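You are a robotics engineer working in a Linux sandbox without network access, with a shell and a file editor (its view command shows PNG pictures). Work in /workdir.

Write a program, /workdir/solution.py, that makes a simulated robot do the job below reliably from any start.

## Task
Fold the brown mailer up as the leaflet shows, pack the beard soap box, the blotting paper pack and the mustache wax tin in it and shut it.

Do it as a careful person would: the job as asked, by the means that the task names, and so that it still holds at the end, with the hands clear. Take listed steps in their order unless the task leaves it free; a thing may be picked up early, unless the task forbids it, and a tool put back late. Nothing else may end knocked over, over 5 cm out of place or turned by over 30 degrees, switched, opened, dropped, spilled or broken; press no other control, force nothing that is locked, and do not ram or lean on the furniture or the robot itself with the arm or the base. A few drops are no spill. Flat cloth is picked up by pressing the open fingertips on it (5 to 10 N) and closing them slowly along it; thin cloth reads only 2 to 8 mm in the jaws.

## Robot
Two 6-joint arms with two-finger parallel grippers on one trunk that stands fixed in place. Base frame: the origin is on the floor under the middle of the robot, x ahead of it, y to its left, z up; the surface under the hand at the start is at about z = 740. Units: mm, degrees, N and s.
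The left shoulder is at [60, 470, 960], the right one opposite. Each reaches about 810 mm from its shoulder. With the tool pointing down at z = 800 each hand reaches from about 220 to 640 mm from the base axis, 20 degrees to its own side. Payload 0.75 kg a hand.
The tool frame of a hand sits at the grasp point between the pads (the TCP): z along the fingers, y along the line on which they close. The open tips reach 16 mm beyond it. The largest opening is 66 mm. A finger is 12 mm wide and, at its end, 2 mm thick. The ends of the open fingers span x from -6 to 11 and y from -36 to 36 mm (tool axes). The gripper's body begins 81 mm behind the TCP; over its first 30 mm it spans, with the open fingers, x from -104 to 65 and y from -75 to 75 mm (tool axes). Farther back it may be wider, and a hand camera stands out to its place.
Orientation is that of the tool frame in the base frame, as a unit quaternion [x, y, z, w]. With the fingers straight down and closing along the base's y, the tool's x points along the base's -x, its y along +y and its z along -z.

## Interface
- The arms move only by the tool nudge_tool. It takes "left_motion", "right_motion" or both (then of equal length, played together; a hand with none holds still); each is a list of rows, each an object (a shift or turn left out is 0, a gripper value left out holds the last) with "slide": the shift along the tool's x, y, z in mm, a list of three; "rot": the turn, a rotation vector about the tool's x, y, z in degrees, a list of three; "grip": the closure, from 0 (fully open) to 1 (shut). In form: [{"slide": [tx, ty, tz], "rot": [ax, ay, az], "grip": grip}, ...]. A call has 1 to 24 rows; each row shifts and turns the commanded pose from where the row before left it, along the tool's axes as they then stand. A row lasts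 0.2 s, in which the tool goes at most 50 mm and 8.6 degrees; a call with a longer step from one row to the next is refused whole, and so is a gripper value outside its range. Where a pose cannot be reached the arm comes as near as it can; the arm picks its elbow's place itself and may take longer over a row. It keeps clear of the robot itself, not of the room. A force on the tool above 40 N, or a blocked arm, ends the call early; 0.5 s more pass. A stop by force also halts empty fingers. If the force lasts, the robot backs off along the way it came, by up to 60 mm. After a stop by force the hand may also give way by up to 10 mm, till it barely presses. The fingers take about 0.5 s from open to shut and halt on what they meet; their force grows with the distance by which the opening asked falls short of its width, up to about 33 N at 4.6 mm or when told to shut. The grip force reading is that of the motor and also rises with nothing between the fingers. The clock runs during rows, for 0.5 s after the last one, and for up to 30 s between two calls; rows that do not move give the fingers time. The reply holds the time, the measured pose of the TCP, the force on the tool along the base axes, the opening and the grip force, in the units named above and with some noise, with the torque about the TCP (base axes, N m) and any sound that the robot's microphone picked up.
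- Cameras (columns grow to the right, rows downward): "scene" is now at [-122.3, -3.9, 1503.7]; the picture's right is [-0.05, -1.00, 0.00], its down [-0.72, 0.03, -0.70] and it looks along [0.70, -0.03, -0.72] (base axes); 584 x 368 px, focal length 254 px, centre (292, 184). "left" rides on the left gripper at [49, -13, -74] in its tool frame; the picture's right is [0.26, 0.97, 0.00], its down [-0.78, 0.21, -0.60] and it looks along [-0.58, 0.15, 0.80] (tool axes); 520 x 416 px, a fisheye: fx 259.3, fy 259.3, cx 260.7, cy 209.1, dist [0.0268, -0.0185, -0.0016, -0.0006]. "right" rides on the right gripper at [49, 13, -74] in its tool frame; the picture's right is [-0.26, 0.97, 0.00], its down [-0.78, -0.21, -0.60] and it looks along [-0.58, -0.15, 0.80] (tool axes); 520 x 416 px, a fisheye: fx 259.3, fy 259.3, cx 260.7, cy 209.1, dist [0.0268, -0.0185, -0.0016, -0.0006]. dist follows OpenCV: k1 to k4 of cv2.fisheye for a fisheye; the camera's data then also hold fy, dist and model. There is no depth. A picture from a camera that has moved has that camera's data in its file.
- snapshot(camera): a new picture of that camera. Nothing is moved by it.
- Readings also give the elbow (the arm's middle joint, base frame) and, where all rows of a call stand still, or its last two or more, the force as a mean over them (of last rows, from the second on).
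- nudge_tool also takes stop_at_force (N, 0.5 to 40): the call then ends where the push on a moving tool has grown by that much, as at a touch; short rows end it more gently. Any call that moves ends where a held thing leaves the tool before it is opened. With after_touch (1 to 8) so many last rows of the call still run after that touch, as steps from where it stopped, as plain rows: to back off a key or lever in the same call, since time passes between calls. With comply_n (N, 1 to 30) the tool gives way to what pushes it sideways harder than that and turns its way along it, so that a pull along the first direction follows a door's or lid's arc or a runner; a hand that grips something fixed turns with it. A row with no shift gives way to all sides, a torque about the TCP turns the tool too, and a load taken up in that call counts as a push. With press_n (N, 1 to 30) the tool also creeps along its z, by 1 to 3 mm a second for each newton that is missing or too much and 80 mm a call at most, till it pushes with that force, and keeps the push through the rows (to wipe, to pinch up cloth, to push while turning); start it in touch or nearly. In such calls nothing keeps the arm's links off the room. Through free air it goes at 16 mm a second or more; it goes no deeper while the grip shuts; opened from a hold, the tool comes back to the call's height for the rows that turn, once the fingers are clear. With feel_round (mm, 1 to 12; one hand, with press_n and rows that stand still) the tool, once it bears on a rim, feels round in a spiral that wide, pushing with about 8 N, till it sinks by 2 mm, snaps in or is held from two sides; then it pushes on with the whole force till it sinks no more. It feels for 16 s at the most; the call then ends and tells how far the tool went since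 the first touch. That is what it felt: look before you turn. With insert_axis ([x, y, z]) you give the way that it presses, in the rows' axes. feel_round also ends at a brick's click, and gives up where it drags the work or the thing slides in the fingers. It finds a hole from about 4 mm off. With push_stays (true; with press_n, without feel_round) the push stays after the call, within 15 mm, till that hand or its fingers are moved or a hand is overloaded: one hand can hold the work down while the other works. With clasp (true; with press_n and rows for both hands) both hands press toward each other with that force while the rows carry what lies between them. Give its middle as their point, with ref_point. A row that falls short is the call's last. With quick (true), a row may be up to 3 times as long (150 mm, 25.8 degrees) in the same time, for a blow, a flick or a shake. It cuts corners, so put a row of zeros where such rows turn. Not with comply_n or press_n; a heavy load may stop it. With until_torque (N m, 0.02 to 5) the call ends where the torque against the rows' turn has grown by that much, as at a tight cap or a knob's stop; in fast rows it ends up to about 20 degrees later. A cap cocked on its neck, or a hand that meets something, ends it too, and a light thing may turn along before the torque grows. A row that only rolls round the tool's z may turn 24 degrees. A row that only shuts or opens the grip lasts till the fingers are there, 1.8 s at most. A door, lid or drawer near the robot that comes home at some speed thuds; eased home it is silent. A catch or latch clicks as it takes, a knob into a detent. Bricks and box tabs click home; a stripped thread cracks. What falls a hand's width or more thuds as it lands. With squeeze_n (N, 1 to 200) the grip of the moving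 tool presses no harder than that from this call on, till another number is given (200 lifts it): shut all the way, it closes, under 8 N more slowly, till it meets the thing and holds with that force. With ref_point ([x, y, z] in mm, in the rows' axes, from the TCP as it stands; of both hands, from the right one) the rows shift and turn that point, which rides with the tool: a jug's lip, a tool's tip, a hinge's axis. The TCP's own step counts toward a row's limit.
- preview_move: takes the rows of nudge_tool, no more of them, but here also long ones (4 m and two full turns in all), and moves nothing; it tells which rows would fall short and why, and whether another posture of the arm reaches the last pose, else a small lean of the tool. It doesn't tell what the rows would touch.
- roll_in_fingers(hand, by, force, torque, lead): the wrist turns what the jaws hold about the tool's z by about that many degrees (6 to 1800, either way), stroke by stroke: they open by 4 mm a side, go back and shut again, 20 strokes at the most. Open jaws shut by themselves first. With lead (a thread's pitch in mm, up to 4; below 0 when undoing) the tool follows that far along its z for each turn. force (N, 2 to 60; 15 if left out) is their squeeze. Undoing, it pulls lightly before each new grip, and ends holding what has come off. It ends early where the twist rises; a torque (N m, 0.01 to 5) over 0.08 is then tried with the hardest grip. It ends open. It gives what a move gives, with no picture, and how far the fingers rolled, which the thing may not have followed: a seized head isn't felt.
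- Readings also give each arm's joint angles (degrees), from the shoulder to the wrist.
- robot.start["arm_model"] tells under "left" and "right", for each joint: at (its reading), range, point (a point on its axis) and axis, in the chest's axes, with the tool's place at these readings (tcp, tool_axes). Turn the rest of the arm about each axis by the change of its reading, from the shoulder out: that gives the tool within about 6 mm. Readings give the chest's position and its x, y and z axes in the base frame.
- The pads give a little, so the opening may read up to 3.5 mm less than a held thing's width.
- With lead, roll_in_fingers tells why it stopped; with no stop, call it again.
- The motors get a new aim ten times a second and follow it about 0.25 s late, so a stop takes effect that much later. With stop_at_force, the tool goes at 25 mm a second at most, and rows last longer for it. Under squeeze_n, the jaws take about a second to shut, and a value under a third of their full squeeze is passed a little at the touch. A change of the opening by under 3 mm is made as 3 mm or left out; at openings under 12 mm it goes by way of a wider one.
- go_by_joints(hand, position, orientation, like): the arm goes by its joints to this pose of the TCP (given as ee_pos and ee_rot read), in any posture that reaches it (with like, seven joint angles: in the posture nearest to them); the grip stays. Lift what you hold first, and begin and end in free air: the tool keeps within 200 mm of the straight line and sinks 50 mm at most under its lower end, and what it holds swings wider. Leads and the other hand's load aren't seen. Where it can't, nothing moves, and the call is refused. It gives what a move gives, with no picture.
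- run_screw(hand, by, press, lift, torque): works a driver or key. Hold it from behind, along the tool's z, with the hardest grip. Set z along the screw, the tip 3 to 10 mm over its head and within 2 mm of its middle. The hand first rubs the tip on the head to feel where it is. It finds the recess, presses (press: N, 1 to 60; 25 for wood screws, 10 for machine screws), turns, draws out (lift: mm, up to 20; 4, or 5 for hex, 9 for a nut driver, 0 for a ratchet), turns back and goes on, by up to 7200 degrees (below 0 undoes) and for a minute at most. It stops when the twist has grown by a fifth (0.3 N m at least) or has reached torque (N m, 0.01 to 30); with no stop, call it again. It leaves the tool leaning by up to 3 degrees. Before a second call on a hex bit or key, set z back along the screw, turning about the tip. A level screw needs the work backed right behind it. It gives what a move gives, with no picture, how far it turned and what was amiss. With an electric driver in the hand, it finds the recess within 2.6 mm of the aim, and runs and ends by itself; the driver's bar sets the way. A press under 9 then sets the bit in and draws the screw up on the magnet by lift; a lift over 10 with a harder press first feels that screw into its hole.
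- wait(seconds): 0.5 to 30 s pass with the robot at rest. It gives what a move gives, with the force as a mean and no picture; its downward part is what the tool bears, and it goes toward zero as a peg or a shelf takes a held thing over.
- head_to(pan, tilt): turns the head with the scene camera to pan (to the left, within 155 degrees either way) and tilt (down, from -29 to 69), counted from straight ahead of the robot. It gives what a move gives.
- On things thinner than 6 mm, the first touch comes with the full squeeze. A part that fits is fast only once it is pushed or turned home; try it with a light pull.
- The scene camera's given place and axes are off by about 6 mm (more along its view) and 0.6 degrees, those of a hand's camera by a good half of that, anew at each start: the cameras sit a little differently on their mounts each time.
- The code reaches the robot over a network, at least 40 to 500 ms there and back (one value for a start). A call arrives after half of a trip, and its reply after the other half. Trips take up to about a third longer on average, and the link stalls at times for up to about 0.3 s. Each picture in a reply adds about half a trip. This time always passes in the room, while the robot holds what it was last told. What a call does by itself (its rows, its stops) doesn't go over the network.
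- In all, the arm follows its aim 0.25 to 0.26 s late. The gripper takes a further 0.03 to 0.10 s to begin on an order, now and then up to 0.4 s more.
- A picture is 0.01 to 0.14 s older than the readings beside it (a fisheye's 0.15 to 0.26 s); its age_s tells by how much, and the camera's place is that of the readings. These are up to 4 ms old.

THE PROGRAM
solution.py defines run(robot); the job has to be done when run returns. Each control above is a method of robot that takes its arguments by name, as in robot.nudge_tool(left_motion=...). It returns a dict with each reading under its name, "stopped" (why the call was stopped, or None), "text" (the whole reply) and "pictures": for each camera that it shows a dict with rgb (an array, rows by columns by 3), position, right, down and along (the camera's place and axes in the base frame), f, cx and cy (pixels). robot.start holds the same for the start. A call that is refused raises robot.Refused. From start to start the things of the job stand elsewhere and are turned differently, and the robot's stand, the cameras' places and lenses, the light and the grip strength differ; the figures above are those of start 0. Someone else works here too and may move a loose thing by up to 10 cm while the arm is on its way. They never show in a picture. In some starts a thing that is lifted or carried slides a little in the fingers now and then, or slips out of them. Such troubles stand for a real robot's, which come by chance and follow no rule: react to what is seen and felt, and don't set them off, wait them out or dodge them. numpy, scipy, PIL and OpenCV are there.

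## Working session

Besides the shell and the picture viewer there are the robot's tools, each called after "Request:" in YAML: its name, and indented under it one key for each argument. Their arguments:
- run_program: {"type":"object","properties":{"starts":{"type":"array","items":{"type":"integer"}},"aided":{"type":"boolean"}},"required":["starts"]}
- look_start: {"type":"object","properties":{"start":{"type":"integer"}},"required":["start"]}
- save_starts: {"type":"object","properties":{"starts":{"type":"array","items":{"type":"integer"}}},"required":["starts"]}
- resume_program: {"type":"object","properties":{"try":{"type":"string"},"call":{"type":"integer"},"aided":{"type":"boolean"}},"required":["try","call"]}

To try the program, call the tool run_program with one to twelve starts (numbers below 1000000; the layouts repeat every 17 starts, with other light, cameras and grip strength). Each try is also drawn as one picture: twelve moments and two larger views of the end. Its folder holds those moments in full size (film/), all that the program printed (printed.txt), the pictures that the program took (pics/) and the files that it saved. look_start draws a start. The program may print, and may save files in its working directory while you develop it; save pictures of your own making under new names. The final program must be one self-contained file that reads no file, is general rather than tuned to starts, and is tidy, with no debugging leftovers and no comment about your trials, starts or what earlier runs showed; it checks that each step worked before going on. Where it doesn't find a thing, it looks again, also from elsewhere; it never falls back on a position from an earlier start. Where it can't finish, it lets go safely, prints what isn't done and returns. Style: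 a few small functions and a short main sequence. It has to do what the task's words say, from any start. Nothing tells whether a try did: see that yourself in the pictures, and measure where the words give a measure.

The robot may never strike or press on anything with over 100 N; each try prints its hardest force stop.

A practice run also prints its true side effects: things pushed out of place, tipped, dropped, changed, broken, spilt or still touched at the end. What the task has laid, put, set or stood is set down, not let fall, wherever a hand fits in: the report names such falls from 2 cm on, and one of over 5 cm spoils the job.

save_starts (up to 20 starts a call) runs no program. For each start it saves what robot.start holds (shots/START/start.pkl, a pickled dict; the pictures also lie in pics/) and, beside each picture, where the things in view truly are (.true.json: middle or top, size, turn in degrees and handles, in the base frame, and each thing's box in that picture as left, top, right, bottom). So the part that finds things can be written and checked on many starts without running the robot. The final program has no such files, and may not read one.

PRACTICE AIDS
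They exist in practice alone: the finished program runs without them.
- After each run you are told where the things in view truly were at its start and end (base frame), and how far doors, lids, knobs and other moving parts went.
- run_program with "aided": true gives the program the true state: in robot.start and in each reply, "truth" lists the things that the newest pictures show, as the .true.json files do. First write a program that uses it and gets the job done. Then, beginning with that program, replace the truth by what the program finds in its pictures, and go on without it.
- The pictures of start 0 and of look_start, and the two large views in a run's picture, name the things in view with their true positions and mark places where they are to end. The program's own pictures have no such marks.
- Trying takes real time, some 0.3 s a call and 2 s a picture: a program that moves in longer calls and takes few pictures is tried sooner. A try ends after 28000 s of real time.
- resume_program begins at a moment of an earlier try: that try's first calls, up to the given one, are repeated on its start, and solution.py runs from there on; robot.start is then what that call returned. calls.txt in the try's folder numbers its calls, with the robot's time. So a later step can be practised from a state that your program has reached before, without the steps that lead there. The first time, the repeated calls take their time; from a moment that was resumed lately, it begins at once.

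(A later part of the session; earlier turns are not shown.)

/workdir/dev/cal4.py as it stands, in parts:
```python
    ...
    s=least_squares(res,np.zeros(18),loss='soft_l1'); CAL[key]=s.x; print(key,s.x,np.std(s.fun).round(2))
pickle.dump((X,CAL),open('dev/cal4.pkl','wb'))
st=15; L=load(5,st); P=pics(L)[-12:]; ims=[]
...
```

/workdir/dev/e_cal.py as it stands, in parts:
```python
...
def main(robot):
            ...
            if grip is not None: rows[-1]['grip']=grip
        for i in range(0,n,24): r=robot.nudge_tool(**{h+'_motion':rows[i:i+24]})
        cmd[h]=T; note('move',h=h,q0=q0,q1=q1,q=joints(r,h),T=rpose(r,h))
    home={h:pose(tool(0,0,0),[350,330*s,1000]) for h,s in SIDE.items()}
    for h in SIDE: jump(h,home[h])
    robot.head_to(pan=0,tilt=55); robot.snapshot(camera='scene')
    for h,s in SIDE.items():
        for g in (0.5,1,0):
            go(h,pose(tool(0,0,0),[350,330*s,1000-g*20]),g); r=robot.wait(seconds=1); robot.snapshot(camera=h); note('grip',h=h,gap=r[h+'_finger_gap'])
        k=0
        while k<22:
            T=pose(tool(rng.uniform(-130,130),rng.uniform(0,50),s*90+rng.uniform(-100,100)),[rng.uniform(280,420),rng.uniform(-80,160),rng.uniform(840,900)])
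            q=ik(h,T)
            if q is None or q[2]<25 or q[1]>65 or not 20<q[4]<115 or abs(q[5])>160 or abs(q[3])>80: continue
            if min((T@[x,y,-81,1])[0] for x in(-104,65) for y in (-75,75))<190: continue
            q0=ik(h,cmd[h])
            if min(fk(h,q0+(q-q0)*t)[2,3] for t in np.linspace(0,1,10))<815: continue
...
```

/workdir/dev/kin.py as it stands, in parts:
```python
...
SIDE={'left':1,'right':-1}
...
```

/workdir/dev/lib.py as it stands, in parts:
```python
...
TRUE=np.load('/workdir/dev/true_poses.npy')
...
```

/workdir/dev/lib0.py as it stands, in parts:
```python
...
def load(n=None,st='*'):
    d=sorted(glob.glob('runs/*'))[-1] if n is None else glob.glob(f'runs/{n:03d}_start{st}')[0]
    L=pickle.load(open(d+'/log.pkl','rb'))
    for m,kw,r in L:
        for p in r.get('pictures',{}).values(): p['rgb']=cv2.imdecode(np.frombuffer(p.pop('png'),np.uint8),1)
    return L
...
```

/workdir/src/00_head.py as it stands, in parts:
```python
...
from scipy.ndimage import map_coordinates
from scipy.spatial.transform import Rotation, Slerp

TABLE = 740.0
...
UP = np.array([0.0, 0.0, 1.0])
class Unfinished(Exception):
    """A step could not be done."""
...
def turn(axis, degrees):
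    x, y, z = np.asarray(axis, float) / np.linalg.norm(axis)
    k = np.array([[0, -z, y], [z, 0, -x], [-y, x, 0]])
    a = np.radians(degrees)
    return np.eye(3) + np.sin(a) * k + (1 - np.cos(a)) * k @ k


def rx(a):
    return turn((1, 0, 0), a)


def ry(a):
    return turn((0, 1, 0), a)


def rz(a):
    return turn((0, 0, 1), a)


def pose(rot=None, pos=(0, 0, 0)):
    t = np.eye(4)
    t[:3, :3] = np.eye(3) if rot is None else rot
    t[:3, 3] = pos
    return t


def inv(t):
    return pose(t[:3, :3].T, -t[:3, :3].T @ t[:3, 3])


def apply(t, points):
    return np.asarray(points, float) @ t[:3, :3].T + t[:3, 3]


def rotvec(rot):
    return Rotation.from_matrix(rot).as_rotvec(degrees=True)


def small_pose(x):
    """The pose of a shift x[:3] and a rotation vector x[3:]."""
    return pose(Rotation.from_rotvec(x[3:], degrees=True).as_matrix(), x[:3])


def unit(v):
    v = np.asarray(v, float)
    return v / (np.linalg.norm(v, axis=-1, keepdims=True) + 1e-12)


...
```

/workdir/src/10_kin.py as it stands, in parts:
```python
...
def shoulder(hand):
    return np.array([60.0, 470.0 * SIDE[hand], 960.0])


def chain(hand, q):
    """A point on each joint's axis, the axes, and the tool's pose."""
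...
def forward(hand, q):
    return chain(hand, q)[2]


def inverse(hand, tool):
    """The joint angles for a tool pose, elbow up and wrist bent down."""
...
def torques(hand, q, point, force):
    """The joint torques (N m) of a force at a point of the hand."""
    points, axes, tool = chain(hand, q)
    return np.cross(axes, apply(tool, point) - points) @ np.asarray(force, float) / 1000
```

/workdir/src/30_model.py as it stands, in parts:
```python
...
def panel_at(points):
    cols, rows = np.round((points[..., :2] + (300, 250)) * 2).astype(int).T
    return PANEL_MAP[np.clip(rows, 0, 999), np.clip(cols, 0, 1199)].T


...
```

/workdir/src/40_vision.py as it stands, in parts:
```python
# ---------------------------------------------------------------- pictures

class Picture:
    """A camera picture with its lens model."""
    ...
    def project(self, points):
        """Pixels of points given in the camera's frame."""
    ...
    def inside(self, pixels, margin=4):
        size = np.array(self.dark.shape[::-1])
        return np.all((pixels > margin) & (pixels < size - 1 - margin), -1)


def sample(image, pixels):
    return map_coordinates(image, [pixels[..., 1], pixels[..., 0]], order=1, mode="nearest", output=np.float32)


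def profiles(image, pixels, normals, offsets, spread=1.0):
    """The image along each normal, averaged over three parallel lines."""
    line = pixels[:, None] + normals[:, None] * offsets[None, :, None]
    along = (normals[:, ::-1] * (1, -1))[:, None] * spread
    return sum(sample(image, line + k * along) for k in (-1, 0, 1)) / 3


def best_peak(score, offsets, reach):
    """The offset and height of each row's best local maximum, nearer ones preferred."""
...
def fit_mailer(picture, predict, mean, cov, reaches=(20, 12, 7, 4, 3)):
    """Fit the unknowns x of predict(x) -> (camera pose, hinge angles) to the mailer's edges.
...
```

View /tmp/a.png

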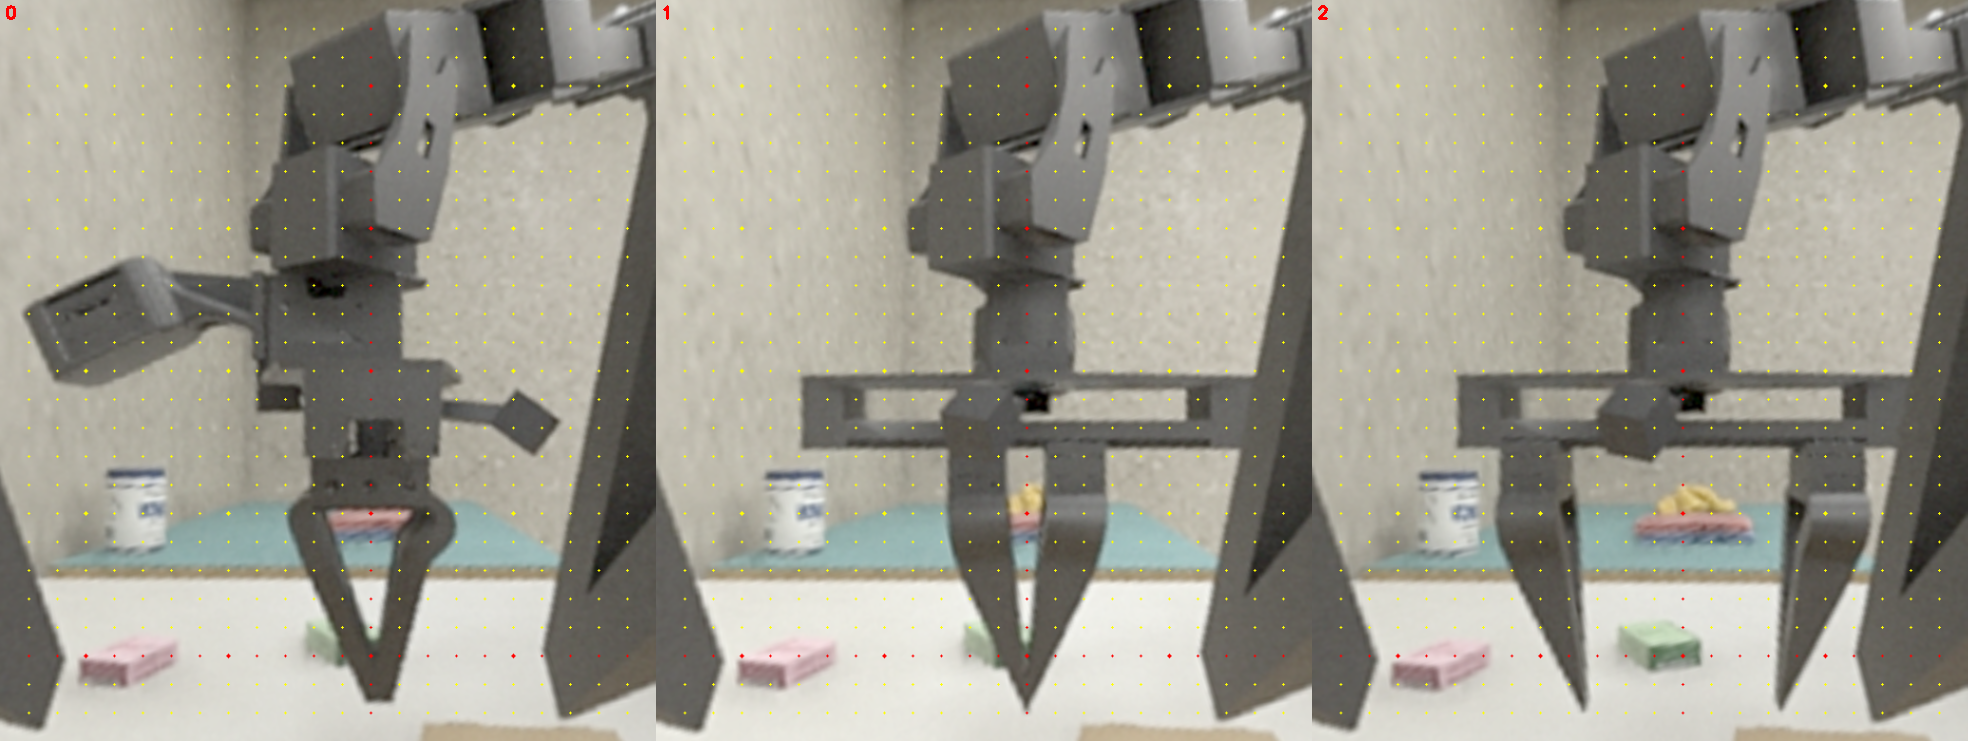

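```bash
cd /workdir; cat > dev/cal5.py <<'EOF'
exec(open('/workdir/dev/lib.py').read())
def feats(h,q):
    pts,ax,T=chain(h,q); g=np.array([0,0,-1.]); F=[]
    for p,n in ((pts[2],2),(pts[3],3),(apply(T,[0,0,-100]),6),(apply(T,[-100,0,-200]),6)):
        t=np.cross(ax,p-pts)@g/1000; t[n:]=0; F.append(t)
    return np.array(F).T
R=[]
for st in (0,1,15):
    L=load(5,st)
    for i,(m,kw,r) in enumerate(L):
        if m=='note' and kw['tag']=='view':
            h=kw['h']; r=L[i-2][2]; q=(kw['q']+inverse(h,kw['T']))/2; pts,ax,T=chain(h,q)
            mv=[k for mm,k,_ in L[:i] if mm=='note' and k['tag']=='move'][-1]
            tau=torques(h,q,[0,0,0],r[h+'_ft_force'])+ax@r[h+'_torque']
            R.append((q-kw['q1'],tau,feats(h,q),kw['q1']-mv['q0'],q-mv['q']))
for j in range(6):
    A=np.array([np.r_[r[2][j],r[1][j]] for r in R]); b=np.array([r[0][j] for r in R])
    c=np.linalg.lstsq(A,b,rcond=1e-6)[0]; print(j,c.round(3),'kp',57.3/c[-1],np.std(A@c-b).round(3),'tau pct',np.percentile(np.abs(A[:,-1]),[10,30,50,70,90]),'creep',np.std([r[4][j] for r in R]).round(2))
for j in (1,2): print(np.array(sorted([(r[3][j],r[1][j]) for r in R]))[::4].T)
EOF
python3 dev/cal5.py
```

```text
0 [0.   0.   0.   0.   0.02] kp 2777.924214975152 0.166 tau pct [0.08 0.15 0.27 0.34 0.64] creep 0.03
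1 [-23.58   6.47   5.65   0.57   0.14] kp 414.23845705761136 0.757 tau pct [0.07 0.19 0.29 0.48 0.74] creep 0.09
2 [ 0.   -1.06  2.7  -0.29  0.37] kp 156.6566050202648 0.433 tau pct [0.34 0.6  0.82 1.04 1.29] creep 0.15
3 [ 0.   -0.    7.54  1.13  0.08] kp 695.3300213098497 0.238 tau pct [0.02 0.04 0.08 0.11 0.16] creep 0.17
4 [ 0.   -0.    3.59  0.32 -0.08] kp -724.4935129417578 0.318 tau pct [0.28 0.46 0.6  0.79 1.01] creep 0.14
5 [ 0.    0.   -0.    1.33  0.08] kp 754.2743713970839 0.359 tau pct [0.   0.01 0.02 0.03 0.04] creep 0.13
[[-36.76 -29.15 -25.42 -22.35 -19.03 -16.76 -15.21 -12.39 -10.39  -9.33  -7.67  -6.56  -5.99  -3.99  -2.22  -0.09   1.98   3.23   5.38   6.24   6.99   8.76   9.15
   10.67  11.98  14.52  16.92  17.24  20.11  22.47  24.68  27.68  36.54]
 [  0.15   0.64   0.     0.32   0.18   0.6    0.58   0.55  -0.15   0.25   0.01   0.04   1.11   0.45   0.48   0.2    0.55   0.17   0.49   0.41   0.02  -0.35   0.18
    0.32   0.34  -0.28  -0.12   0.19   0.34   0.81   0.19   0.25   0.17]]
[[-76.41 -52.05 -41.57 -38.35 -35.55 -33.48 -30.01 -25.77 -22.15 -18.81 -16.97 -14.   -12.54 -11.87  -9.95  -7.29  -2.4   -0.28   3.96   7.98   9.45  10.56  12.25
   14.37  15.09  17.37  21.18  25.25  28.9   34.62  40.53  48.05  59.73]
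 [  1.47   0.22   1.36   0.35   1.34   1.3    1.06   0.85   1.02   0.42   1.2    0.81   1.22   1.05   0.78   0.83   0.81   0.4   -0.23  -0.5   -0.71  -1.08  -0.4
   -1.26  -0.82  -0.62  -1.23  -0.59  -0.26  -0.6   -0.63  -0.64  -0.7 ]]
```

```bash
cd /workdir; cat > dev/fing.py <<'EOF'
exec(open('/workdir/dev/lib.py').read())
from scipy.optimize import least_squares
from scipy.sparse import lil_matrix
X,CAL=pickle.load(open('dev/cal4.pkl','rb'))
def nominal(h):
    s=SIDE[h]; R=np.array([[0.256*s,0.9667,0],[-0.7756,0.2055*s,-0.5969],[-0.577,0.1528*s,0.8023]]).T
    return pose(Rotation.from_matrix(R).as_matrix(),[48.55,-13*s,-73.8])
items=[]
for st in range(17):
    S=pickle.load(open(f'shots/{st}/start.pkl','rb'))
    for h in SIDE: items.append(((st,h),Picture(S['pictures'][h]),S[h+'_finger_gap']))
for st in (0,1,15):
    L=load(5,st)
    for i,(m,kw,r) in enumerate(L):
        if m=='note' and kw['tag']=='grip':
            print(kw['gap'],end=' ')
            if kw['gap']>20: items.append(((st,kw['h']),Picture(L[i-1][2]['pictures'][kw['h']]),kw['gap']))
keys=sorted({k for k,_,_ in items})
V0=np.array([[-12,3,-10],[-1.5,.5,16.5],[7.5,.5,16.5],[7.5,1.5,16.5],[13,12,-8.]])
SEG=[(0,1),(1,2),(3,4)]
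def pts(V,gap):
    P=[];Tn=[]
    for sy in (1,-1):
        W=(V+[0,gap/2,0])*[1,sy,1]
        for a,b in SEG:
            for t in np.linspace(.15,.85,8): P.append(W[a]+(W[b]-W[a])*t); Tn.append((W[b]-W[a])*sy)
    return np.array(P),unit(Tn)
V=V0.copy(); Mo=np.zeros((len(keys),6))
def geom(V,m,key,P,gap):
    Q,Tn=pts(V,gap); C=inv(nominal(key[1])@small_pose(m)); at=P.project(apply(C,Q)); t=unit(P.project(apply(C,Q+Tn))-at)
    return at,t[:,::-1]*(1,-1)
for reach in (24,16,10,5,3,2):
    obs=[]
    for key,P,gap in items:
        at,n=geom(V,Mo[keys.index(key)],key,P,gap); off=np.arange(-reach-1,reach+1.1,.5); g=P.rgb[...,0]
        sc=(profiles(g,at+.75*n,n,off)-profiles(g,at-.75*n,n,off))*(profiles(P.light,at-3*n,n,off)<.4*P.white)/P.white
        f,hh=best_peak(sc,off,reach); obs.append((at+n*f[:,None],hh>.06))
    def res(x):
        V=x[:15].reshape(5,3); M=x[15:].reshape(-1,6); r=[]
        for (key,P,gap),(q,w) in zip(items,obs):
            at,n=geom(V,M[keys.index(key)],key,P,gap); r.append(((q-at)*n).sum(1)*w/max(.5,reach/4))
        for k,m in zip(keys,M):
            r.append(m/[2.2,2.2,2.2,.25,.25,.25])
            if k in CAL: r.append((m-CAL[k][6:12])/[.4,.4,.8,.1,.1,.1])
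        r.append((V-V0).ravel()/2); return np.concatenate(r)
    s=least_squares(res,np.r_[V.ravel(),Mo.ravel()],loss='soft_l1',max_nfev=6); V=s.x[:15].reshape(5,3); Mo=s.x[15:].reshape(-1,6)
    print(reach,np.mean([w.mean() for _,w in obs]),np.median(np.abs(s.fun[:48*len(items)])),V.round(2).tolist())
print(Mo.mean(0),Mo.std(0))
for k in CAL: print(k,Mo[keys.index(k)],CAL[k][6:12])
print(np.abs(s.fun[:48*len(items)]).reshape(-1,48).mean(0), np.abs(s.fun[:48*len(items)]).reshape(-1,48).mean(1))
EOF
time python3 dev/fing.py
```

```text
33.0 0.0 66.0 33.0 0.0 66.0 32.9 0.0 66.0 32.9 0.0 65.7 32.9 0.0 65.5 32.9 0.0 66.0 24 0.977355072463768 0.07721374813249272 [[-11.25, 2.73, -10.27], [-2.25, 0.38, 15.79], [7.51, -0.0, 16.7], [8.03, 1.79, 16.72], [13.17, 12.13, -7.93]]
16 0.998641304347826 0.06791094450153207 [[-11.17, 2.69, -10.31], [-1.77, 0.13, 16.2], [7.53, 0.25, 16.54], [7.99, 1.94, 16.78], [13.07, 12.29, -7.88]]
10 0.9977355072463767 0.05027613879234959 [[-11.04, 2.63, -10.36], [-1.65, 0.09, 16.31], [7.51, 0.16, 16.41], [7.97, 2.15, 16.86], [13.04, 12.46, -7.8]]
5 0.9954710144927535 0.06486060877305345 [[-10.98, 2.6, -10.37], [-1.54, 0.01, 16.11], [7.53, 0.13, 16.35], [7.99, 2.07, 16.86], [13.05, 12.41, -7.8]]
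3 0.9950181159420289 0.09449740345290997 [[-10.95, 2.58, -10.39], [-1.53, 0.01, 16.11], [7.55, 0.13, 16.37], [8.03, 1.99, 16.83], [13.09, 12.35, -7.83]]
2 0.9945652173913042 0.13404991494976343 [[-10.92, 2.57, -10.4], [-1.52, 0.01, 16.12], [7.59, 0.14, 16.39], [8.1, 1.84, 16.78], [13.12, 12.31, -7.87]]
[-0.31  0.37  0.26 -0.03  0.   -0.01] [1.88 2.04 3.59 0.15 0.09 0.18]
(0, 'left') [-3.53  2.61 -3.73  0.35  0.17  0.13] [-3.58  2.65 -3.67  0.37  0.18  0.2 ]
(0, 'right') [ 1.35 -0.12  0.22 -0.39 -0.23 -0.25] [ 1.73 -0.23 -0.01 -0.42 -0.24 -0.21]
(1, 'left') [-1.06 -2.03 -1.78  0.34 -0.07  0.05] [-0.84 -2.01 -1.64  0.35 -0.04 -0.01]
(1, 'right') [-3.06 -2.85  4.54 -0.04 -0.05  0.14] [-2.68 -2.81  4.28 -0.1  -0.02  0.03]
(15, 'left') [-0.59  2.02 -0.26 -0.06  0.22  0.01] [-0.63  2.13 -0.33 -0.08  0.2   0.16]
(15, 'right') [-2.52 -0.55 -0.23 -0.52  0.08 -0.03] [-2.24 -0.65 -0.09 -0.55  0.07  0.1 ]
[0.15 0.2  0.17 0.17 0.16 0.13 0.13 0.15 0.18 0.14 0.13 0.15 0.15 0.16 0.17 0.16 0.24 0.19 0.15 0.25 0.16 0.14 0.17 0.19 0.16 0.2  0.16 0.14 0.15 0.18 0.21 0.15 0.19
 0.18 0.23 0.17 0.24 0.26 0.2  0.18 0.18 0.22 0.16 0.18 0.19 0.14 0.17 0.21] [0.19 0.12 0.13 0.21 0.14 0.22 0.14 0.14 0.15 0.14 0.16 0.15 0.16 0.14 0.14 0.15 0.15 0.16 0.18 0.14 0.2  0.18 0.15 0.16 0.16 0.15 0.18 0.19 0.14 0.16 0.15 0.16 0.19
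 0.31 0.33 0.22 0.21 0.14 0.17 0.12 0.37 0.2  0.17 0.18 0.21 0.16]
real	1m55.254s
user	1m57.834s
sys	0m0.525s
```

```bash
cd /workdir; cat > src/50_belief.py <<'EOF'
# ---------------------------------------------------------------- calibration and tracking

# Corners of a finger's outline: tool x, distance outward from its gripping face, tool z.
FINGER_CORNERS = np.array([[-10.92, 2.57, -10.4], [-1.52, 0.01, 16.12], [7.59, 0.14, 16.39],
                           [8.1, 1.84, 16.78], [13.12, 12.31, -7.87]])
MOUNT_SPREAD = np.array([2.5, 2.5, 3.5, 0.3, 0.3, 0.3])


def camera_mount(hand):
    s = SIDE[hand]
    axes = np.array([[0.256 * s, 0.9667, 0], [-0.7756, 0.2055 * s, -0.5969], [-0.577, 0.1528 * s, 0.8023]]).T
    return pose(Rotation.from_matrix(axes).as_matrix(), [48.55, -13.0 * s, -73.8])


def fit_fingers(picture, hand, gap):
    """How a hand's camera really sits on its mount, from the outline of the open fingers."""
    points, tangents = [], []
    for sign in (1, -1):
        corners = (FINGER_CORNERS + (0, gap / 2, 0)) * (1, sign, 1)
        for a, b in corners[[(0, 1), (1, 2), (3, 4)]]:
            points += list(np.linspace(0.85 * a + 0.15 * b, 0.15 * a + 0.85 * b, 8))
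            tangents += [unit(b - a) * sign] * 8

    def pixels(x, shift=0):
        return picture.project(apply(inv(camera_mount(hand) @ small_pose(x)), np.array(points) + shift))

    x, prior, red = np.zeros(6), np.diag(MOUNT_SPREAD ** -2), picture.rgb[..., 0]
    for reach in (26, 16, 10, 5, 3, 2):
        at, offsets = pixels(x), np.arange(-reach - 1, reach + 1.1, 0.5)
        normals = unit(pixels(x, tangents) - at)[:, ::-1] * (1, -1)
        step = profiles(red, at + 0.75 * normals, normals, offsets) - profiles(red, at - 0.75 * normals, normals, offsets)
        step *= profiles(picture.light, at - 3 * normals, normals, offsets) < 0.4 * picture.white
        found, height = best_peak(step / picture.white, offsets, reach)
        slope = np.array([np.sum((pixels(x + d) - at) * normals, 1) / 0.01 for d in np.eye(6) * 0.01]).T
        dx = np.zeros(6)
        for scale in np.geomspace(reach, max(reach / 4, 0.6), 5):
            w = (height > 0.06) / (1 + ((found - slope @ dx) / scale) ** 2) / max(1.0, scale) ** 2
            information = slope.T @ (slope * w[:, None]) + prior
            dx = np.linalg.solve(information, slope.T @ (w * found) - prior @ x)
        x = x + dx
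    return x, np.linalg.inv(information), np.mean((height > 0.06) & (np.abs(found) < 1))


class Belief:
    """A Kalman estimate of the arms' and cameras' errors and of the mailer's pose and hinge angles."""

    JOINTS = {"left": slice(0, 6), "right": slice(6, 12)}
    BASE = {"left": slice(12, 18), "right": slice(18, 24)}
    CAMERA = {"left": slice(24, 30), "right": slice(30, 36), "scene": slice(36, 42)}
    JITTER, BOX = slice(42, 48), slice(48, 54)
    HINGE = {name: 54 + k for k, name in enumerate(HINGES)}

    def __init__(self):
        self.x = np.zeros(54 + len(HINGES))
        self.cov = np.diag(np.concatenate([
            [1.0, 0.5, 0.6, 2.5, 1.2, 2.5] * 2, [3, 3, 1.5, 0.3, 0.3, 0.05] * 2, MOUNT_SPREAD, MOUNT_SPREAD,
            [5, 5, 8, 0.6, 0.6, 0.6], [1] * 6, [20, 20, 0.05, 0.02, 0.02, 4], [0.05] * len(HINGES)]) ** 2)

    def reset(self, part, mean, spread):
        """Forget what was known of a part of the state."""
        index = np.atleast_1d(np.arange(len(self.x))[part])
        self.cov[index, :] = self.cov[:, index] = 0
        self.cov[np.ix_(index, index)] = spread if np.ndim(spread) == 2 else np.diag(np.ones(len(index)) * np.square(spread))
        self.x[part] = mean

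    def loosen(self, shift, degrees):
        """The mailer may have slid and turned by about so much."""
        self.cov[self.BOX, self.BOX] += np.diag(np.square([shift, shift, 0, 0, 0, degrees]))

    def expect(self, angles, spread):
        for name, angle in angles.items():
            self.reset(self.HINGE[name], angle, spread)

    def angles(self, x=None):
        x = self.x if x is None else x
        return {name: x[k] for name, k in self.HINGE.items()}

    def box(self, x=None):
        b = (self.x if x is None else x)[self.BOX]
        return pose(rz(b[5]) @ rx(b[3]) @ ry(b[4]), b[:3] + (TABLE + CARD / 2) * UP)

    def base(self, hand, x):
        return pose(None, shoulder(hand)) @ small_pose(x[self.BASE[hand]]) @ pose(None, -shoulder(hand))

    def tool(self, hand, q, x=None):
        """Where the tool truly is at these joint readings."""
        x = self.x if x is None else x
        return self.base(hand, x) @ forward(hand, q + x[self.JOINTS[hand]])

    def joints(self, hand, tool):
        """The joint readings at which the tool truly is there."""
        return inverse(hand, inv(self.base(hand, self.x)) @ tool) - self.x[self.JOINTS[hand]]

    def camera_model(self, name, picture):
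        """The camera's true pose as a function of the state."""
        if name == "scene":
            return lambda x: picture.pose @ small_pose(x[self.CAMERA[name]])
        mount = camera_mount(name)
        q = inverse(name, picture.pose @ inv(mount))
        return lambda x: self.tool(name, q, x) @ small_pose(x[self.JITTER]) @ mount @ small_pose(x[self.CAMERA[name]])

    def camera(self, name, picture):
        return self.camera_model(name, picture)(self.x)

    def update(self, name, picture, reaches):
        """Take in a picture of the mailer. Returns the share of the expected edges that it shows."""
        self.reset(self.JITTER, 0, [0.5, 0.5, 0.4, 0.12, 0.12, 0.12])
        camera = self.camera_model(name, picture)
        x, cov, edges = fit_mailer(picture, lambda x: (inv(self.box(x)) @ camera(x), self.angles(x)),
                                   self.x, self.cov, reaches)
        share = edges["agree"].sum() / ((~edges["hidden"]).sum() + 10)
        self.edges = edges
        if share > 0.45:
            self.x, self.cov = x, (cov + cov.T) / 2
        return share


def table_view(picture, camera, xs, ys, z=TABLE):
    """The pixels at which a grid of places at height z is seen."""
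    grid = np.stack(np.meshgrid(xs, ys, [z], indexing="ij"), -1)[:, :, 0]
    return picture.project(apply(inv(camera), grid))


def find_blank(picture, camera):
    """The flat blank's x, y and heading, by matching its outline with the brown patch on the table."""
    cell = 4.0
    xs, ys = np.arange(-200, 900, cell), np.arange(-700, 700, cell)
    pixels = table_view(picture, camera, xs, ys)
    warmth = sample(picture.warmth, pixels)
    usable = picture.inside(pixels) & (sample(picture.light, pixels) > 0.4 * picture.white)
    usable &= ((xs > 200) & (xs < 700))[:, None]
    brown = np.abs(warmth - np.percentile(warmth[usable], 40) - 0.45) < 0.24
    evidence = np.where(usable, np.where(brown, 1, -1), 0).astype(np.float32)
    span = np.arange(-80, 81) * cell
    grid = np.stack(np.meshgrid(span, span, [0], indexing="ij"), -1)[:, :, 0]
    best = (-np.inf,)
    for heading in range(-70, 71, 2):
        shape = (panel_at(grid @ rz(heading)) != 255).astype(np.float32)
        score = cv2.matchTemplate(evidence, shape, cv2.TM_CCORR) / shape.sum()
        i, j = np.unravel_index(score.argmax(), score.shape)
        best = max(best, (score[i, j], xs[i + 80], ys[j + 80], heading))
    return best[1:] if best[0] > 0.35 else None


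EOF
cat > src/60_rig.py <<'EOF'
# ---------------------------------------------------------------- moving the arms

TIP = np.array([3.0, 0.0, 16.2])
OPENING = 66.0
STIFFNESS = np.radians([43.0, 265.0, 227.0, 10.4, 37.0, 10.4])
FRICTION = np.array([0.13, 0.85, 0.48, 0.14, 0.2, 0.22])
SAG = np.array([[0, 0, 0, 0], [-0.28, 2.33, 0.34, -0.17], [0, -0.34, 1.39, 0.25],
                [0, 0, 1.52, 1.38], [0, 0, -1.45, 0.82], [0, 0, 0, 1.04]])


def sag(hand, q):
    """How far its own weight pulls each joint from its aim."""
    points, axes, tool = chain(hand, q)
    masses = [points[2], points[3], tool[:3, 3], apply(tool, (-100, 0, 0))]
    return sum(SAG[:, k] * (np.cross(axes, m - points) @ -UP) / 1000 for k, m in enumerate(masses))


class Way:
    """A waypoint: the tool's true pose, the opening, and the force with which the fingertips push."""

    def __init__(self, tool, gap=0.0, force=(0, 0, 0)):
        self.tool, self.gap, self.force = tool, gap, np.array(force, float)

    def toward(self, other, t):
        rot = self.tool[:3, :3] @ Rotation.from_rotvec(t * rotvec(self.tool[:3, :3].T @ other.tool[:3, :3]), degrees=True).as_matrix()
        tip = (1 - t) * apply(self.tool, TIP) + t * apply(other.tool, TIP)
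        return Way(pose(rot, tip - rot @ TIP), (1 - t) * self.gap + t * other.gap, (1 - t) * self.force + t * other.force)

    def shifted(self, shift, gap=None, force=(0, 0, 0)):
        return Way(pose(None, shift) @ self.tool, self.gap if gap is None else gap, force)


class Arm:
    """What one arm was last told, and how to make its soft joints go where they should."""

    def __init__(self, hand, belief, reply):
        self.hand, self.belief = hand, belief
        self.read(reply)
        self.command = self.reading
        self.aim, self.heading, self.trim = self.q.copy(), np.zeros(6), np.zeros(6)
        self.way = Way(self.tool(), self.gap)

    def read(self, reply):
        rot = Rotation.from_quat(reply[self.hand + "_ee_rot"]).as_matrix()
        self.reading = pose(rot, reply[self.hand + "_ee_pos"])
        self.q = inverse(self.hand, self.reading)
        self.gap = reply[self.hand + "_finger_gap"]

    def tool(self):
        return self.belief.tool(self.hand, self.q)

    def tip(self, finger=0):
        return apply(self.tool(), TIP + (0, finger * self.gap / 2, 0))

    def rows(self, way):
        """The rows to a waypoint, with the joints' sag, friction and give allowed for."""
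        q = self.belief.joints(self.hand, way.tool)
        moved = np.abs(q - self.aim) > 0.04
        self.heading = np.where(moved, np.sign(q - self.aim), self.heading)
        self.aim, self.way = np.where(moved, q, self.aim), way
        push = torques(self.hand, q, TIP, way.force) / STIFFNESS
        command = forward(self.hand, q - sag(self.hand, q) + FRICTION * self.heading + self.trim + push)
        step, self.command = inv(self.command) @ command, command
        return step, float(np.clip(1 - way.gap / OPENING, 0, 1))


def split(step, grip, count):
    """One step as so many rows."""
    spin, rows = rotvec(step[:3, :3]) / count, []
    for k in range(count):
        slide = Rotation.from_rotvec(-k * spin, degrees=True).apply(step[:3, 3] / count)
        rows.append({"slide": slide.tolist(), "rot": spin.tolist(), "grip": grip})
    return rows


class Rig:
    """Both arms, the cameras and what is known of the mailer."""

    def __init__(self, robot):
        self.robot, self.belief = robot, Belief()
        self.arms = {hand: Arm(hand, self.belief, robot.start) for hand in SIDE}
        self.sounds = ""

    def take(self, reply):
        self.reply = reply
        for arm in self.arms.values():
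            arm.read(reply)

    def move(self, paths, step=20.0):
        """Take each hand named through its waypoints, at most `step` mm in a row."""
        rows = {hand: [] for hand in paths}
        for ways in zip(*paths.values()):
            starts = [self.arms[hand].way for hand in paths]
            count = max(self.row_count(a, b, step) for a, b in zip(starts, ways))
            for t in np.arange(1, count + 1) / count:
                steps = [self.arms[hand].rows(a.toward(b, t)) for hand, a, b in zip(paths, starts, ways)]
                parts = 1 + int(max(max(np.linalg.norm(s[:3, 3]) / 48, np.linalg.norm(rotvec(s[:3, :3])) / 8.3) for s, _ in steps))
                for hand, (s, grip) in zip(paths, steps):
                    rows[hand] += split(s, grip, parts)
        total = len(next(iter(rows.values())))
        size = int(np.ceil(total / np.ceil(total / 24)))
        for k in range(0, total, size):
            self.take(self.robot.nudge_tool(**{hand + "_motion": r[k:k + size] for hand, r in rows.items()}))
            if self.reply["stopped"]:
                raise Unfinished(f"a move was stopped: {self.reply['stopped']}")

    @staticmethod
    def row_count(a, b, step):
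        shift = np.linalg.norm(apply(a.tool, TIP) - apply(b.tool, TIP))
        spin = np.linalg.norm(rotvec(a.tool[:3, :3].T @ b.tool[:3, :3]))
        return 1 + int(max(shift / step, spin / min(7, 0.6 * step), np.linalg.norm(a.force - b.force) / 3))

    def go(self, hand, *ways, step=20.0):
        self.move({hand: list(ways)}, step)

    def settle(self, hand, tolerance=0.7):
        """Work off what is left between a free hand and its waypoint."""
        arm = self.arms[hand]
        for _ in range(3):
            if np.linalg.norm(arm.tip() - apply(arm.way.tool, TIP)) < tolerance:
                break
            miss = self.belief.joints(hand, arm.way.tool) - arm.q
            arm.trim += np.where(miss * arm.heading > 0, 0.7, 0.4) * miss
            arm.aim = arm.q.copy()
            self.go(hand, arm.way, arm.way)

    def jump(self, hand, tool):
        """A long move in free air, by the joints."""
        arm = self.arms[hand]
        q = self.belief.joints(hand, tool)
        arm.command = forward(hand, q - sag(hand, q))
        self.take(self.robot.go_by_joints(hand=hand, position=arm.command[:3, 3].tolist(),
                                          orientation=Rotation.from_matrix(arm.command[:3, :3]).as_quat().tolist(),
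                                          like=np.insert(q, 2, 0).tolist()))
        arm.aim, arm.way = arm.q.copy(), Way(tool, arm.way.gap)

    def picture(self, camera):
        return Picture(self.robot.snapshot(camera=camera)["pictures"][camera])

    def look(self, camera, reaches=(12, 7, 4, 3)):
        self.seen = self.picture(camera)
        return self.belief.update(camera, self.seen, reaches)


def attitude(heading, lean=0.0, toward=0.0):
    """The tool pointing down with the camera's side toward `heading`, its wrist then leant toward an azimuth."""
    return turn(rz(toward) @ (0, 1, 0), lean) @ rz(heading + 180) @ ry(180)


def at(rot, point, gap=0.0, finger=0, force=(0, 0, 0)):
    """The waypoint with the middle between the fingertips (or one of them: +1, -1) at a point."""
    return Way(pose(rot, np.asarray(point, float) - rot @ (TIP + (0, finger * gap / 2, 0))), gap, force)


EOF
sed -i 's/^from scipy.spatial.transform import Rotation, Slerp/from scipy.spatial.transform import Rotation/' src/00_head.py
cat > src/70_setup.py <<'EOF'
# ---------------------------------------------------------------- finding the mailer

def home(hand):
    return at(attitude(180), (350, 330 * SIDE[hand], 1000), OPENING)


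def calibrate(rig):
    belief = rig.belief
    for hand in SIDE:
        rig.jump(hand, home(hand).tool)
        x, cov, share = fit_fingers(rig.picture(hand), hand, rig.arms[hand].gap)
        belief.reset(belief.CAMERA[hand], x, cov)
    rig.take(rig.robot.head_to(pan=0, tilt=55))
    scene = rig.picture("scene")
    x, y, heading = find_blank(scene, scene.pose)
    belief.x[belief.BOX] = x, y, 0, 0, 0, heading
    print(belief.update("scene", scene, (7, 4, 3, 2)))
    centre = belief.box()[:3, 3]
    for hand, s in SIDE.items():
        for heading, lean, toward, shift in ((180, 20, 90, (0, 40, 130)), (90, 35, 90, (10, 120, 90)), (150, 25, 30, (60, 20, 110))):
            way = at(attitude(heading * s, lean, toward * s), centre + np.multiply(shift, (1, s, 1)), OPENING)
            rig.go(hand, way, way, step=40)
            print(hand, rig.look(hand, (28, 20, 12, 7, 4, 3)))
        rig.go(hand, home(hand), step=40)


EOF
cat > dev/rec.py <<'EOF'
import pickle as _pk, traceback as _tb
np.set_printoptions(precision=1,suppress=True,linewidth=170)
class Rec:
    def __init__(s,robot):
        s._r=robot; s.start=robot.start; s.Refused=robot.Refused; s.log=[]; s.n=0; s.truth={}; s._add('start',{},robot.start)
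    def _add(s,m,kw,r):
        d={k:v for k,v in r.items() if k not in('pictures',)}
        d['pictures']={}
        for c,p in r.get('pictures',{}).items():
            d['pictures'][c]={k:v for k,v in p.items() if k!='rgb'}
            d['pictures'][c]['png']=cv2.imencode('.png',p['rgb'])[1].tobytes()
        s.log.append((m,kw,d)); s.last=r
    def note(s,tag,**kw): s.log.append(('note',dict(tag=tag,call=s.n,**kw),{}))
    def __getattr__(s,m):
        f=getattr(s._r,m)
        def g(**kw):
            r=f(**kw); s.n+=1; s._add(m,kw,r); return r
        return g
REC=[None]
def note(tag,**kw): REC[0].note(tag,**kw)
_upd=Belief.update
def _update(s,name,picture,*a,**k):
    x0,c0=s.x.copy(),s.cov.copy(); r=_upd(s,name,picture,*a,**k); note('fit',name=name,x0=x0,cov0=c0,x=s.x.copy(),share=r,args=a,edges=s.edges); return r
Belief.update=_update
_mv=Rig.move
def _move(s,paths,*a,**k):
    try: _mv(s,paths,*a,**k)
    finally:
        for h in paths:
            A=s.arms[h]; note('moved',h=h,want=A.way.tool,tool=A.tool(),q=A.q.copy(),qd=s.belief.joints(h,A.way.tool),qc=inverse(h,A.command),heading=A.heading.copy(),trim=A.trim.copy(),force=A.way.force,ft=s.reply[h+'_ft_force'],box=s.belief.box())
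Rig.move=_move
def say(*a): note('say',text=' '.join(str(x) for x in a))
def truth(rig,cam='scene',tag=''):
    r=rig.robot.snapshot(camera=cam); T=r.get('truth') or []
    T=T.get('things',T) if isinstance(T,dict) else T
    d={t['name'][13:]:t['now'] for t in T if 'now' in t}; b=[t for t in T if t['name']=='brown mailer']
    say('TRUTH',tag,{k:v for k,v in d.items() if abs(v)>0.5},[(t['centre'],t['yaw']+90,t['tilt']) for t in b]); return d
def where(rig,h,finger=0,tag=''):
    A=rig.arms[h]; B=inv(rig.belief.box())
    say(tag,h,'tip',apply(B,A.tip(finger)),'want',apply(B@A.way.tool,TIP+(0,finger*A.way.gap/2,0)),'gap',A.gap,'F',rig.reply[h+'_ft_force'],[l for l in rig.reply['text'].split('\n') if 'sound' in l or 'hear' in l])
def checkpoint(rig,name):
    import base64
    st=dict(x=rig.belief.x,cov=rig.belief.cov,arms={h:{k:(v.__dict__ if k=='way' else v) for k,v in a.__dict__.items() if k!='belief'} for h,a in rig.arms.items()},extra={k:v for k,v in rig.__dict__.items() if k not in('robot','belief','arms','reply','seen')})
    note('checkpoint',name=name,state=_pk.dumps(st))
def restore(rig):
    st=_pk.loads(STATE); rig.belief.x,rig.belief.cov=st['x'],st['cov']; rig.__dict__.update(st['extra']); rig.reply=rig.robot.start
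    for h,d in st['arms'].items():
        w=d.pop('way'); rig.arms[h].__dict__.update(d); rig.arms[h].way=Way(w['tool'],w['gap'],w['force'])
def run(robot):
    REC[0]=r=Rec(robot)
    try: main(r)
    except Exception: _tb.print_exc()
    finally: _pk.dump(r.log,open('log.pkl','wb'))
EOF
cat > dev/build.py <<'EOF'
"""build.py exp.py [run start checkpoint]: make solution.py for an experiment; prints what resume_program needs"""
import sys,glob,pickle
s=''.join(open(f).read() for f in sorted(glob.glob('/workdir/src/[0-8]*.py')))
s+=open('/workdir/dev/rec.py').read()+'\n'+open(sys.argv[1]).read()
if len(sys.argv)>2:
    d=glob.glob(f'/workdir/runs/{int(sys.argv[2]):03d}_start{sys.argv[3]}')[0]
    L=pickle.load(open(d+'/log.pkl','rb')); c=[kw for m,kw,r in L if m=='note' and kw['tag']=='checkpoint' and kw['name']==sys.argv[4]][-1]
    total=sum(m not in('note','start') for m,_,_ in L); lines=open(d+'/calls.txt').read().strip().split('\n'); last=int(lines[-1].split()[0])
    s+=f'\nSTATE={c["state"]!r}\nRESUME={sys.argv[4]!r}\n'; print('resume',d,'call',c['call']+last-total)
else: s+='\nSTATE=None\nRESUME=None\n'
compile(s,'solution.py','exec'); open('/workdir/solution.py','w').write(s)
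EOF
cat > dev/show.py <<'EOF'
import sys,glob,pickle
d=sorted(glob.glob('/workdir/runs/*'))[-1] if len(sys.argv)<2 else glob.glob(f'/workdir/runs/{int(sys.argv[1]):03d}_start{sys.argv[2] if len(sys.argv)>2 else "*"}')[0]
print(d); n=0
for m,kw,r in pickle.load(open(d+'/log.pkl','rb')):
    if m=='snapshot': n+=1
    if m=='note' and kw['tag']=='say': print(f'[{n-1}]',kw['text'])
EOF
cat > dev/e1.py <<'EOF'
def main(robot):
    rig=Rig(robot); calibrate(rig); B=rig.belief.box(); say(rig.belief.x); checkpoint(rig,'cal')
    Rb=B[:3,:3]; P=lambda u,v,z: apply(B,(u,v,z-CARD/2))
    hold=Rb@attitude(180,30,-90)
    rig.go('right',at(hold,P(0,-20,60)),at(hold,P(0,-20,10))); where(rig,'right'); rig.settle('right'); where(rig,'right')
    rig.go('right',at(hold,P(0,-20,3)),step=4); where(rig,'right')
    for f in (3,6,10): rig.go('right',at(hold,P(0,-20,3),force=(0,0,-f))); where(rig,'right')
    sc=Rb@attitude(180,48,90); fg=1
    rig.go('left',at(sc,P(0,240,60),66,fg),at(sc,P(0,240,8),66,fg)); where(rig,'left',fg); rig.settle('left'); where(rig,'left',fg)
    rig.go('left',at(sc,P(0,238,0),66,fg),at(sc,P(0,237,0),66,fg,(0,0,-2)),step=4); where(rig,'left',fg); checkpoint(rig,'down')
    for v in (228,222,215,205,195):
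        rig.go('left',at(sc,P(0,v,0),66,fg,(0,0,-2)),step=3); where(rig,'left',fg); truth(rig,'left')
    for v,z in ((195,10),(190,30),(180,50)):
        rig.go('left',at(sc,P(0,v,z),66,fg),step=4); where(rig,'left',fg); truth(rig,'left')
EOF
python3 - <<'EOF'
exec(open('/workdir/dev/lib.py').read())
for st in range(17):
    S=pickle.load(open(f'/workdir/shots/{st}/start.pkl','rb')); P=Picture(S['pictures']['scene']); f=find_blank(P,P.pose)
    print(st,f and np.round(np.array(f)-TRUE[st]-[0,0,90]),[fit_fingers(Picture(S['pictures'][h]),h,66)[2].round(2) for h in SIDE],end='; ')
print(attitude(180,48,90))
EOF
python3 dev/build.py dev/e1.py
```

```text
0 [ 3.  5. -1.] [np.float64(1.0), np.float64(1.0)]; 1 [-18.  -8.   1.] [np.float64(1.0), np.float64(1.0)]; 2 [  4. -16.  -1.] [np.float64(1.0), np.float64(0.98)]; 3 [2. 7. 0.] [np.float64(1.0), np.float64(1.0)]; 4 [  6. -17.   0.] [np.float64(1.0), np.float64(1.0)]; 5 [2. 2. 1.] [np.float64(1.0), np.float64(1.0)]; 6 [10.  5. -1.] [np.float64(1.0), np.float64(1.0)]; 7 [8. 8. 1.] [np.float64(1.0), np.float64(1.0)]; 8 [2. 6. 1.] [np.float64(1.0), np.float64(1.0)]; 9 [-11.  -2.   1.] [np.float64(1.0), np.float64(1.0)]; 10 [ 7. -1.  1.] [np.float64(0.92), np.float64(1.0)]; 11 [3. 3. 1.] [np.float64(1.0), np.float64(1.0)]; 12 [-6. 10.  0.] [np.float64(1.0), np.float64(1.0)]; 13 [11. -6. -0.] [np.float64(1.0), np.float64(1.0)]; 14 [ 1.  1. -1.] [np.float64(1.0), np.float64(1.0)]; 15 [-6.  3.  0.] [np.float64(1.0), np.float64(1.0)]; 16 [-6. -6.  1.] [np.float64(1.0), np.float64(0.98)]; [[-1.    0.    0.  ]
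 [ 0.    0.67 -0.74]
 [-0.   -0.74 -0.67]]
```

Request:
run_program:
  starts: [15]
  aided: true

```text
start 15: the program ran to its end; ended at 57 s after 31 calls; force stops 1, the hardest at 46 N; side effects: worder box is still touched; picture: runs/006_start15/film.png
truly, at the start (base frame, mm): brown mailer middle [318.0, -7.0, 741.0], turned -86.0 degrees; beard soap box middle [407.0, 363.0, 750.0], turned -117.0 degrees; brown mailer inside top [322.0, -7.0, 743.0], turned -86.0 degrees; blotting paper pack middle [553.0, 312.0, 749.0], turned 105.0 degrees; mustache wax tin middle [384.0, -289.0, 749.0], turned -163.0 degrees; brown mailer left inner wall middle [305.0, 186.0, 741.0], turned to 0.0 degrees (shut 90.0, open 0.0); brown mailer left wall top middle [307.0, 152.0, 741.0], turned to 0.0 degrees (shut 90.0, open 0.0); brown mailer right front ear middle [239.0, -128.0, 741.0], turned to -0.0 degrees (shut 90.0, open 0.0); brown mailer right outer wall middle [326.0, -132.0, 741.0], turned to -0.0 degrees (shut 90.0, open 0.0); brown mailer left back ear middle [397.0, 113.0, 741.0], turned to 0.0 degrees (shut 90.0, open 0.0); brown mailer front wall middle [230.0, -13.0, 741.0], turned to 0.0 degrees (shut 90.0, open 0.0); brown mailer left outer wall middle [309.0, 117.0, 741.0], turned to -0.0 degrees (shut 90.0, open 0.0); brown mailer right wall top middle [328.0, -167.0, 741.0], turned to 0.0 degrees (shut 90.0, open 0.0); brown mailer right inner wall middle [331.0, -201.0, 741.0], turned to 0.0 degrees (shut 90.0, open 0.0); brown mailer right back ear middle [412.0, -116.0, 741.0], turned to 0.0 degrees (shut 90.0, open 0.0); brown mailer left lid wing middle [485.0, 109.0, 741.0], turned to 0.0 degrees (shut 90.0,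 open 0.0)
truly, at the end (base frame, mm): brown mailer middle [318.0, -6.0, 741.0], turned -86.0 degrees; beard soap box middle [407.0, 363.0, 750.0], turned -117.0 degrees; brown mailer inside top [322.0, -6.0, 743.0], turned -86.0 degrees; blotting paper pack middle [553.0, 312.0, 749.0], turned 105.0 degrees; mustache wax tin middle [384.0, -289.0, 749.0], turned -163.0 degrees; brown mailer left inner wall middle [306.0, 187.0, 742.0], turned to -0.0 degrees (shut 90.0, open 0.0); brown mailer left wall top middle [308.0, 153.0, 742.0], turned to -0.0 degrees (shut 90.0, open 0.0); brown mailer back wall middle [406.0, -1.0, 741.0], turned to 0.0 degrees (shut 90.0, open 0.0); brown mailer front wall middle [231.0, -12.0, 742.0], turned to 0.0 degrees (shut 90.0, open 0.0); brown mailer right outer wall middle [327.0, -131.0, 742.0], turned to 0.0 degrees (shut 90.0, open 0.0); brown mailer left outer wall middle [310.0, 118.0, 741.0], turned to 0.0 degrees (shut 90.0, open 0.0); brown mailer right back ear middle [412.0, -116.0, 742.0], turned to 0.0 degrees (shut 90.0, open 0.0); brown mailer right front ear middle [239.0, -127.0, 742.0], turned to 0.0 degrees (shut 90.0, open 0.0); brown mailer right wall top middle [329.0, -166.0, 742.0], turned to -0.0 degrees (shut 90.0, open 0.0); brown mailer left back ear middle [397.0, 114.0, 742.0], turned to 0.0 degrees (shut 90.0, open 0.0); brown mailer left front ear middle [224.0, 103.0, 742.0], turned to 0.0 degrees (shut 90.0, open 0.0)
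truly, parts that move: brown mailer left inner wall turns from 90 (shut) to 0 (open) degrees: 0 at the start, 0 to 0 on the way, -0 at the end; brown mailer left wall top turns from 90 (shut) to 0 (open) degrees: 0 at the start, 0 to 0 on the way, -0 at the end; brown mailer right front ear turns from 90 (shut) to 0 (open) degrees: -0 at the start, -0 to -0 on the way, 0 at the end; brown mailer right outer wall turns from 90 (shut) to 0 (open) degrees: -0 at the start, -0 to -0 on the way, 0 at the end; brown mailer left back ear turns from 90 (shut) to 0 (open) degrees: 0 at the start, 0 to 0 on the way, 0 at the end; brown mailer front wall turns from 90 (shut) to 0 (open) degrees: 0 at the start, 0 to 0 on the way, 0 at the end; brown mailer left outer wall turns from 90 (shut) to 0 (open) degrees: -0 at the start, -0 to -0 on the way, 0 at the end; brown mailer right wall top turns from 90 (shut) to 0 (open) degrees: 0 at the start, 0 to 0 on the way, -0 at the end
0.9662058371735791
left 0.8768472906403941
left 0.8059440559440559
left 0.8562992125984252
right 0.8844221105527639
right 0.8166089965397924
right 0.874031007751938
Traceback (most recent call last):
  File "solution.py", line 754, in run
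    try: main(r)
         ~~~~^^^
  File "solution.py", line 769, in main
    rig.go('left',at(sc,P(0,v,0),66,fg,(0,0,-2)),step=3); where(rig,'left',fg); truth(rig,'left')
    ~~~~~~^^^^^^^^^^^^^^^^^^^^^^^^^^^^^^^^^^^^^^^^^^^^^^
  File "solution.py", line 637, in go
    self.move({hand: list(ways)}, step)
    ~~~~~~~~~^^^^^^^^^^^^^^^^^^^^^^^^^^
  File "solution.py", line 730, in _move
    try: _mv(s,paths,*a,**k)
         ~~~^^^^^^^^^^^^^^^^
  File "solution.py", line 628, in move
    raise Unfinished(f"a move was stopped: {self.reply['stopped']}")
<run_path>.Unfinished: a move was stopped: stopped in row 3 (left hand): the force on the tool passed its limit at 46 N (the readings are from after the stop); the commanded pose is now the measured one
```

```bash
cd /workdir; python3 dev/show.py
```

```text
/workdir/runs/006_start15
[8] [  0.5   0.1  -0.4  -2.2   0.9  -1.5  -0.2  -0.   -0.    1.   -0.4   0.5  -0.6  -0.1   0.1  -0.    0.1  -0.    0.2   0.3  -0.2   0.1   0.   -0.   -0.5   2.   -0.3  -0.1
   0.2   0.   -2.6  -0.4  -0.2  -0.5   0.2  -0.    0.4  -2.   -3.6   0.3   0.2  -0.1   0.    0.1   0.   -0.   -0.   -0.  317.8  -5.6  -0.   -0.   -0.    4.   -0.    0.
   0.    0.   -0.   -0.   -0.    0.    0.    0.   -0.   -0.   -0.    0.    0.    0. ]
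[8]  right tip [ -0.  -19.6   7.9] want [  0.  -20.    8.6] gap 0.0 F [-2.0, -3.0, 1.7] []
[8]  right tip [ -0.1 -19.9   8.5] want [  0.  -20.    8.6] gap 0.0 F [2.0, 2.8, -2.3] []
[8]  right tip [  1.1 -19.3   2.6] want [  0.  -20.    1.6] gap 0.0 F [-2.1, -2.0, 3.4] []
[8]  right tip [  1.4 -18.8   2.6] want [  0.  -20.    1.6] gap 0.0 F [-2.1, -0.6, 6.1] []
[8]  right tip [  1.5 -18.8   2.5] want [  0.  -20.    1.6] gap 0.0 F [-1.0, 1.0, 8.7] []
[8]  right tip [  1.5 -18.8   2.3] want [  0.  -20.    1.6] gap 0.0 F [-1.5, 0.1, 15.5] []
[8]  left tip [ -0.1 241.5   4. ] want [  0.  240.    6.6] gap 66.0 F [-1.1, 0.3, 2.2] []
[8]  left tip [ -0.7 240.1   6.8] want [  0.  240.    6.6] gap 66.0 F [1.3, -0.7, -2.8] []
[8]  left tip [  0.6 239.5   1. ] want [  0.  237.   -1.4] gap 64.2 F [-8.4, 13.3, 24.5] []
```

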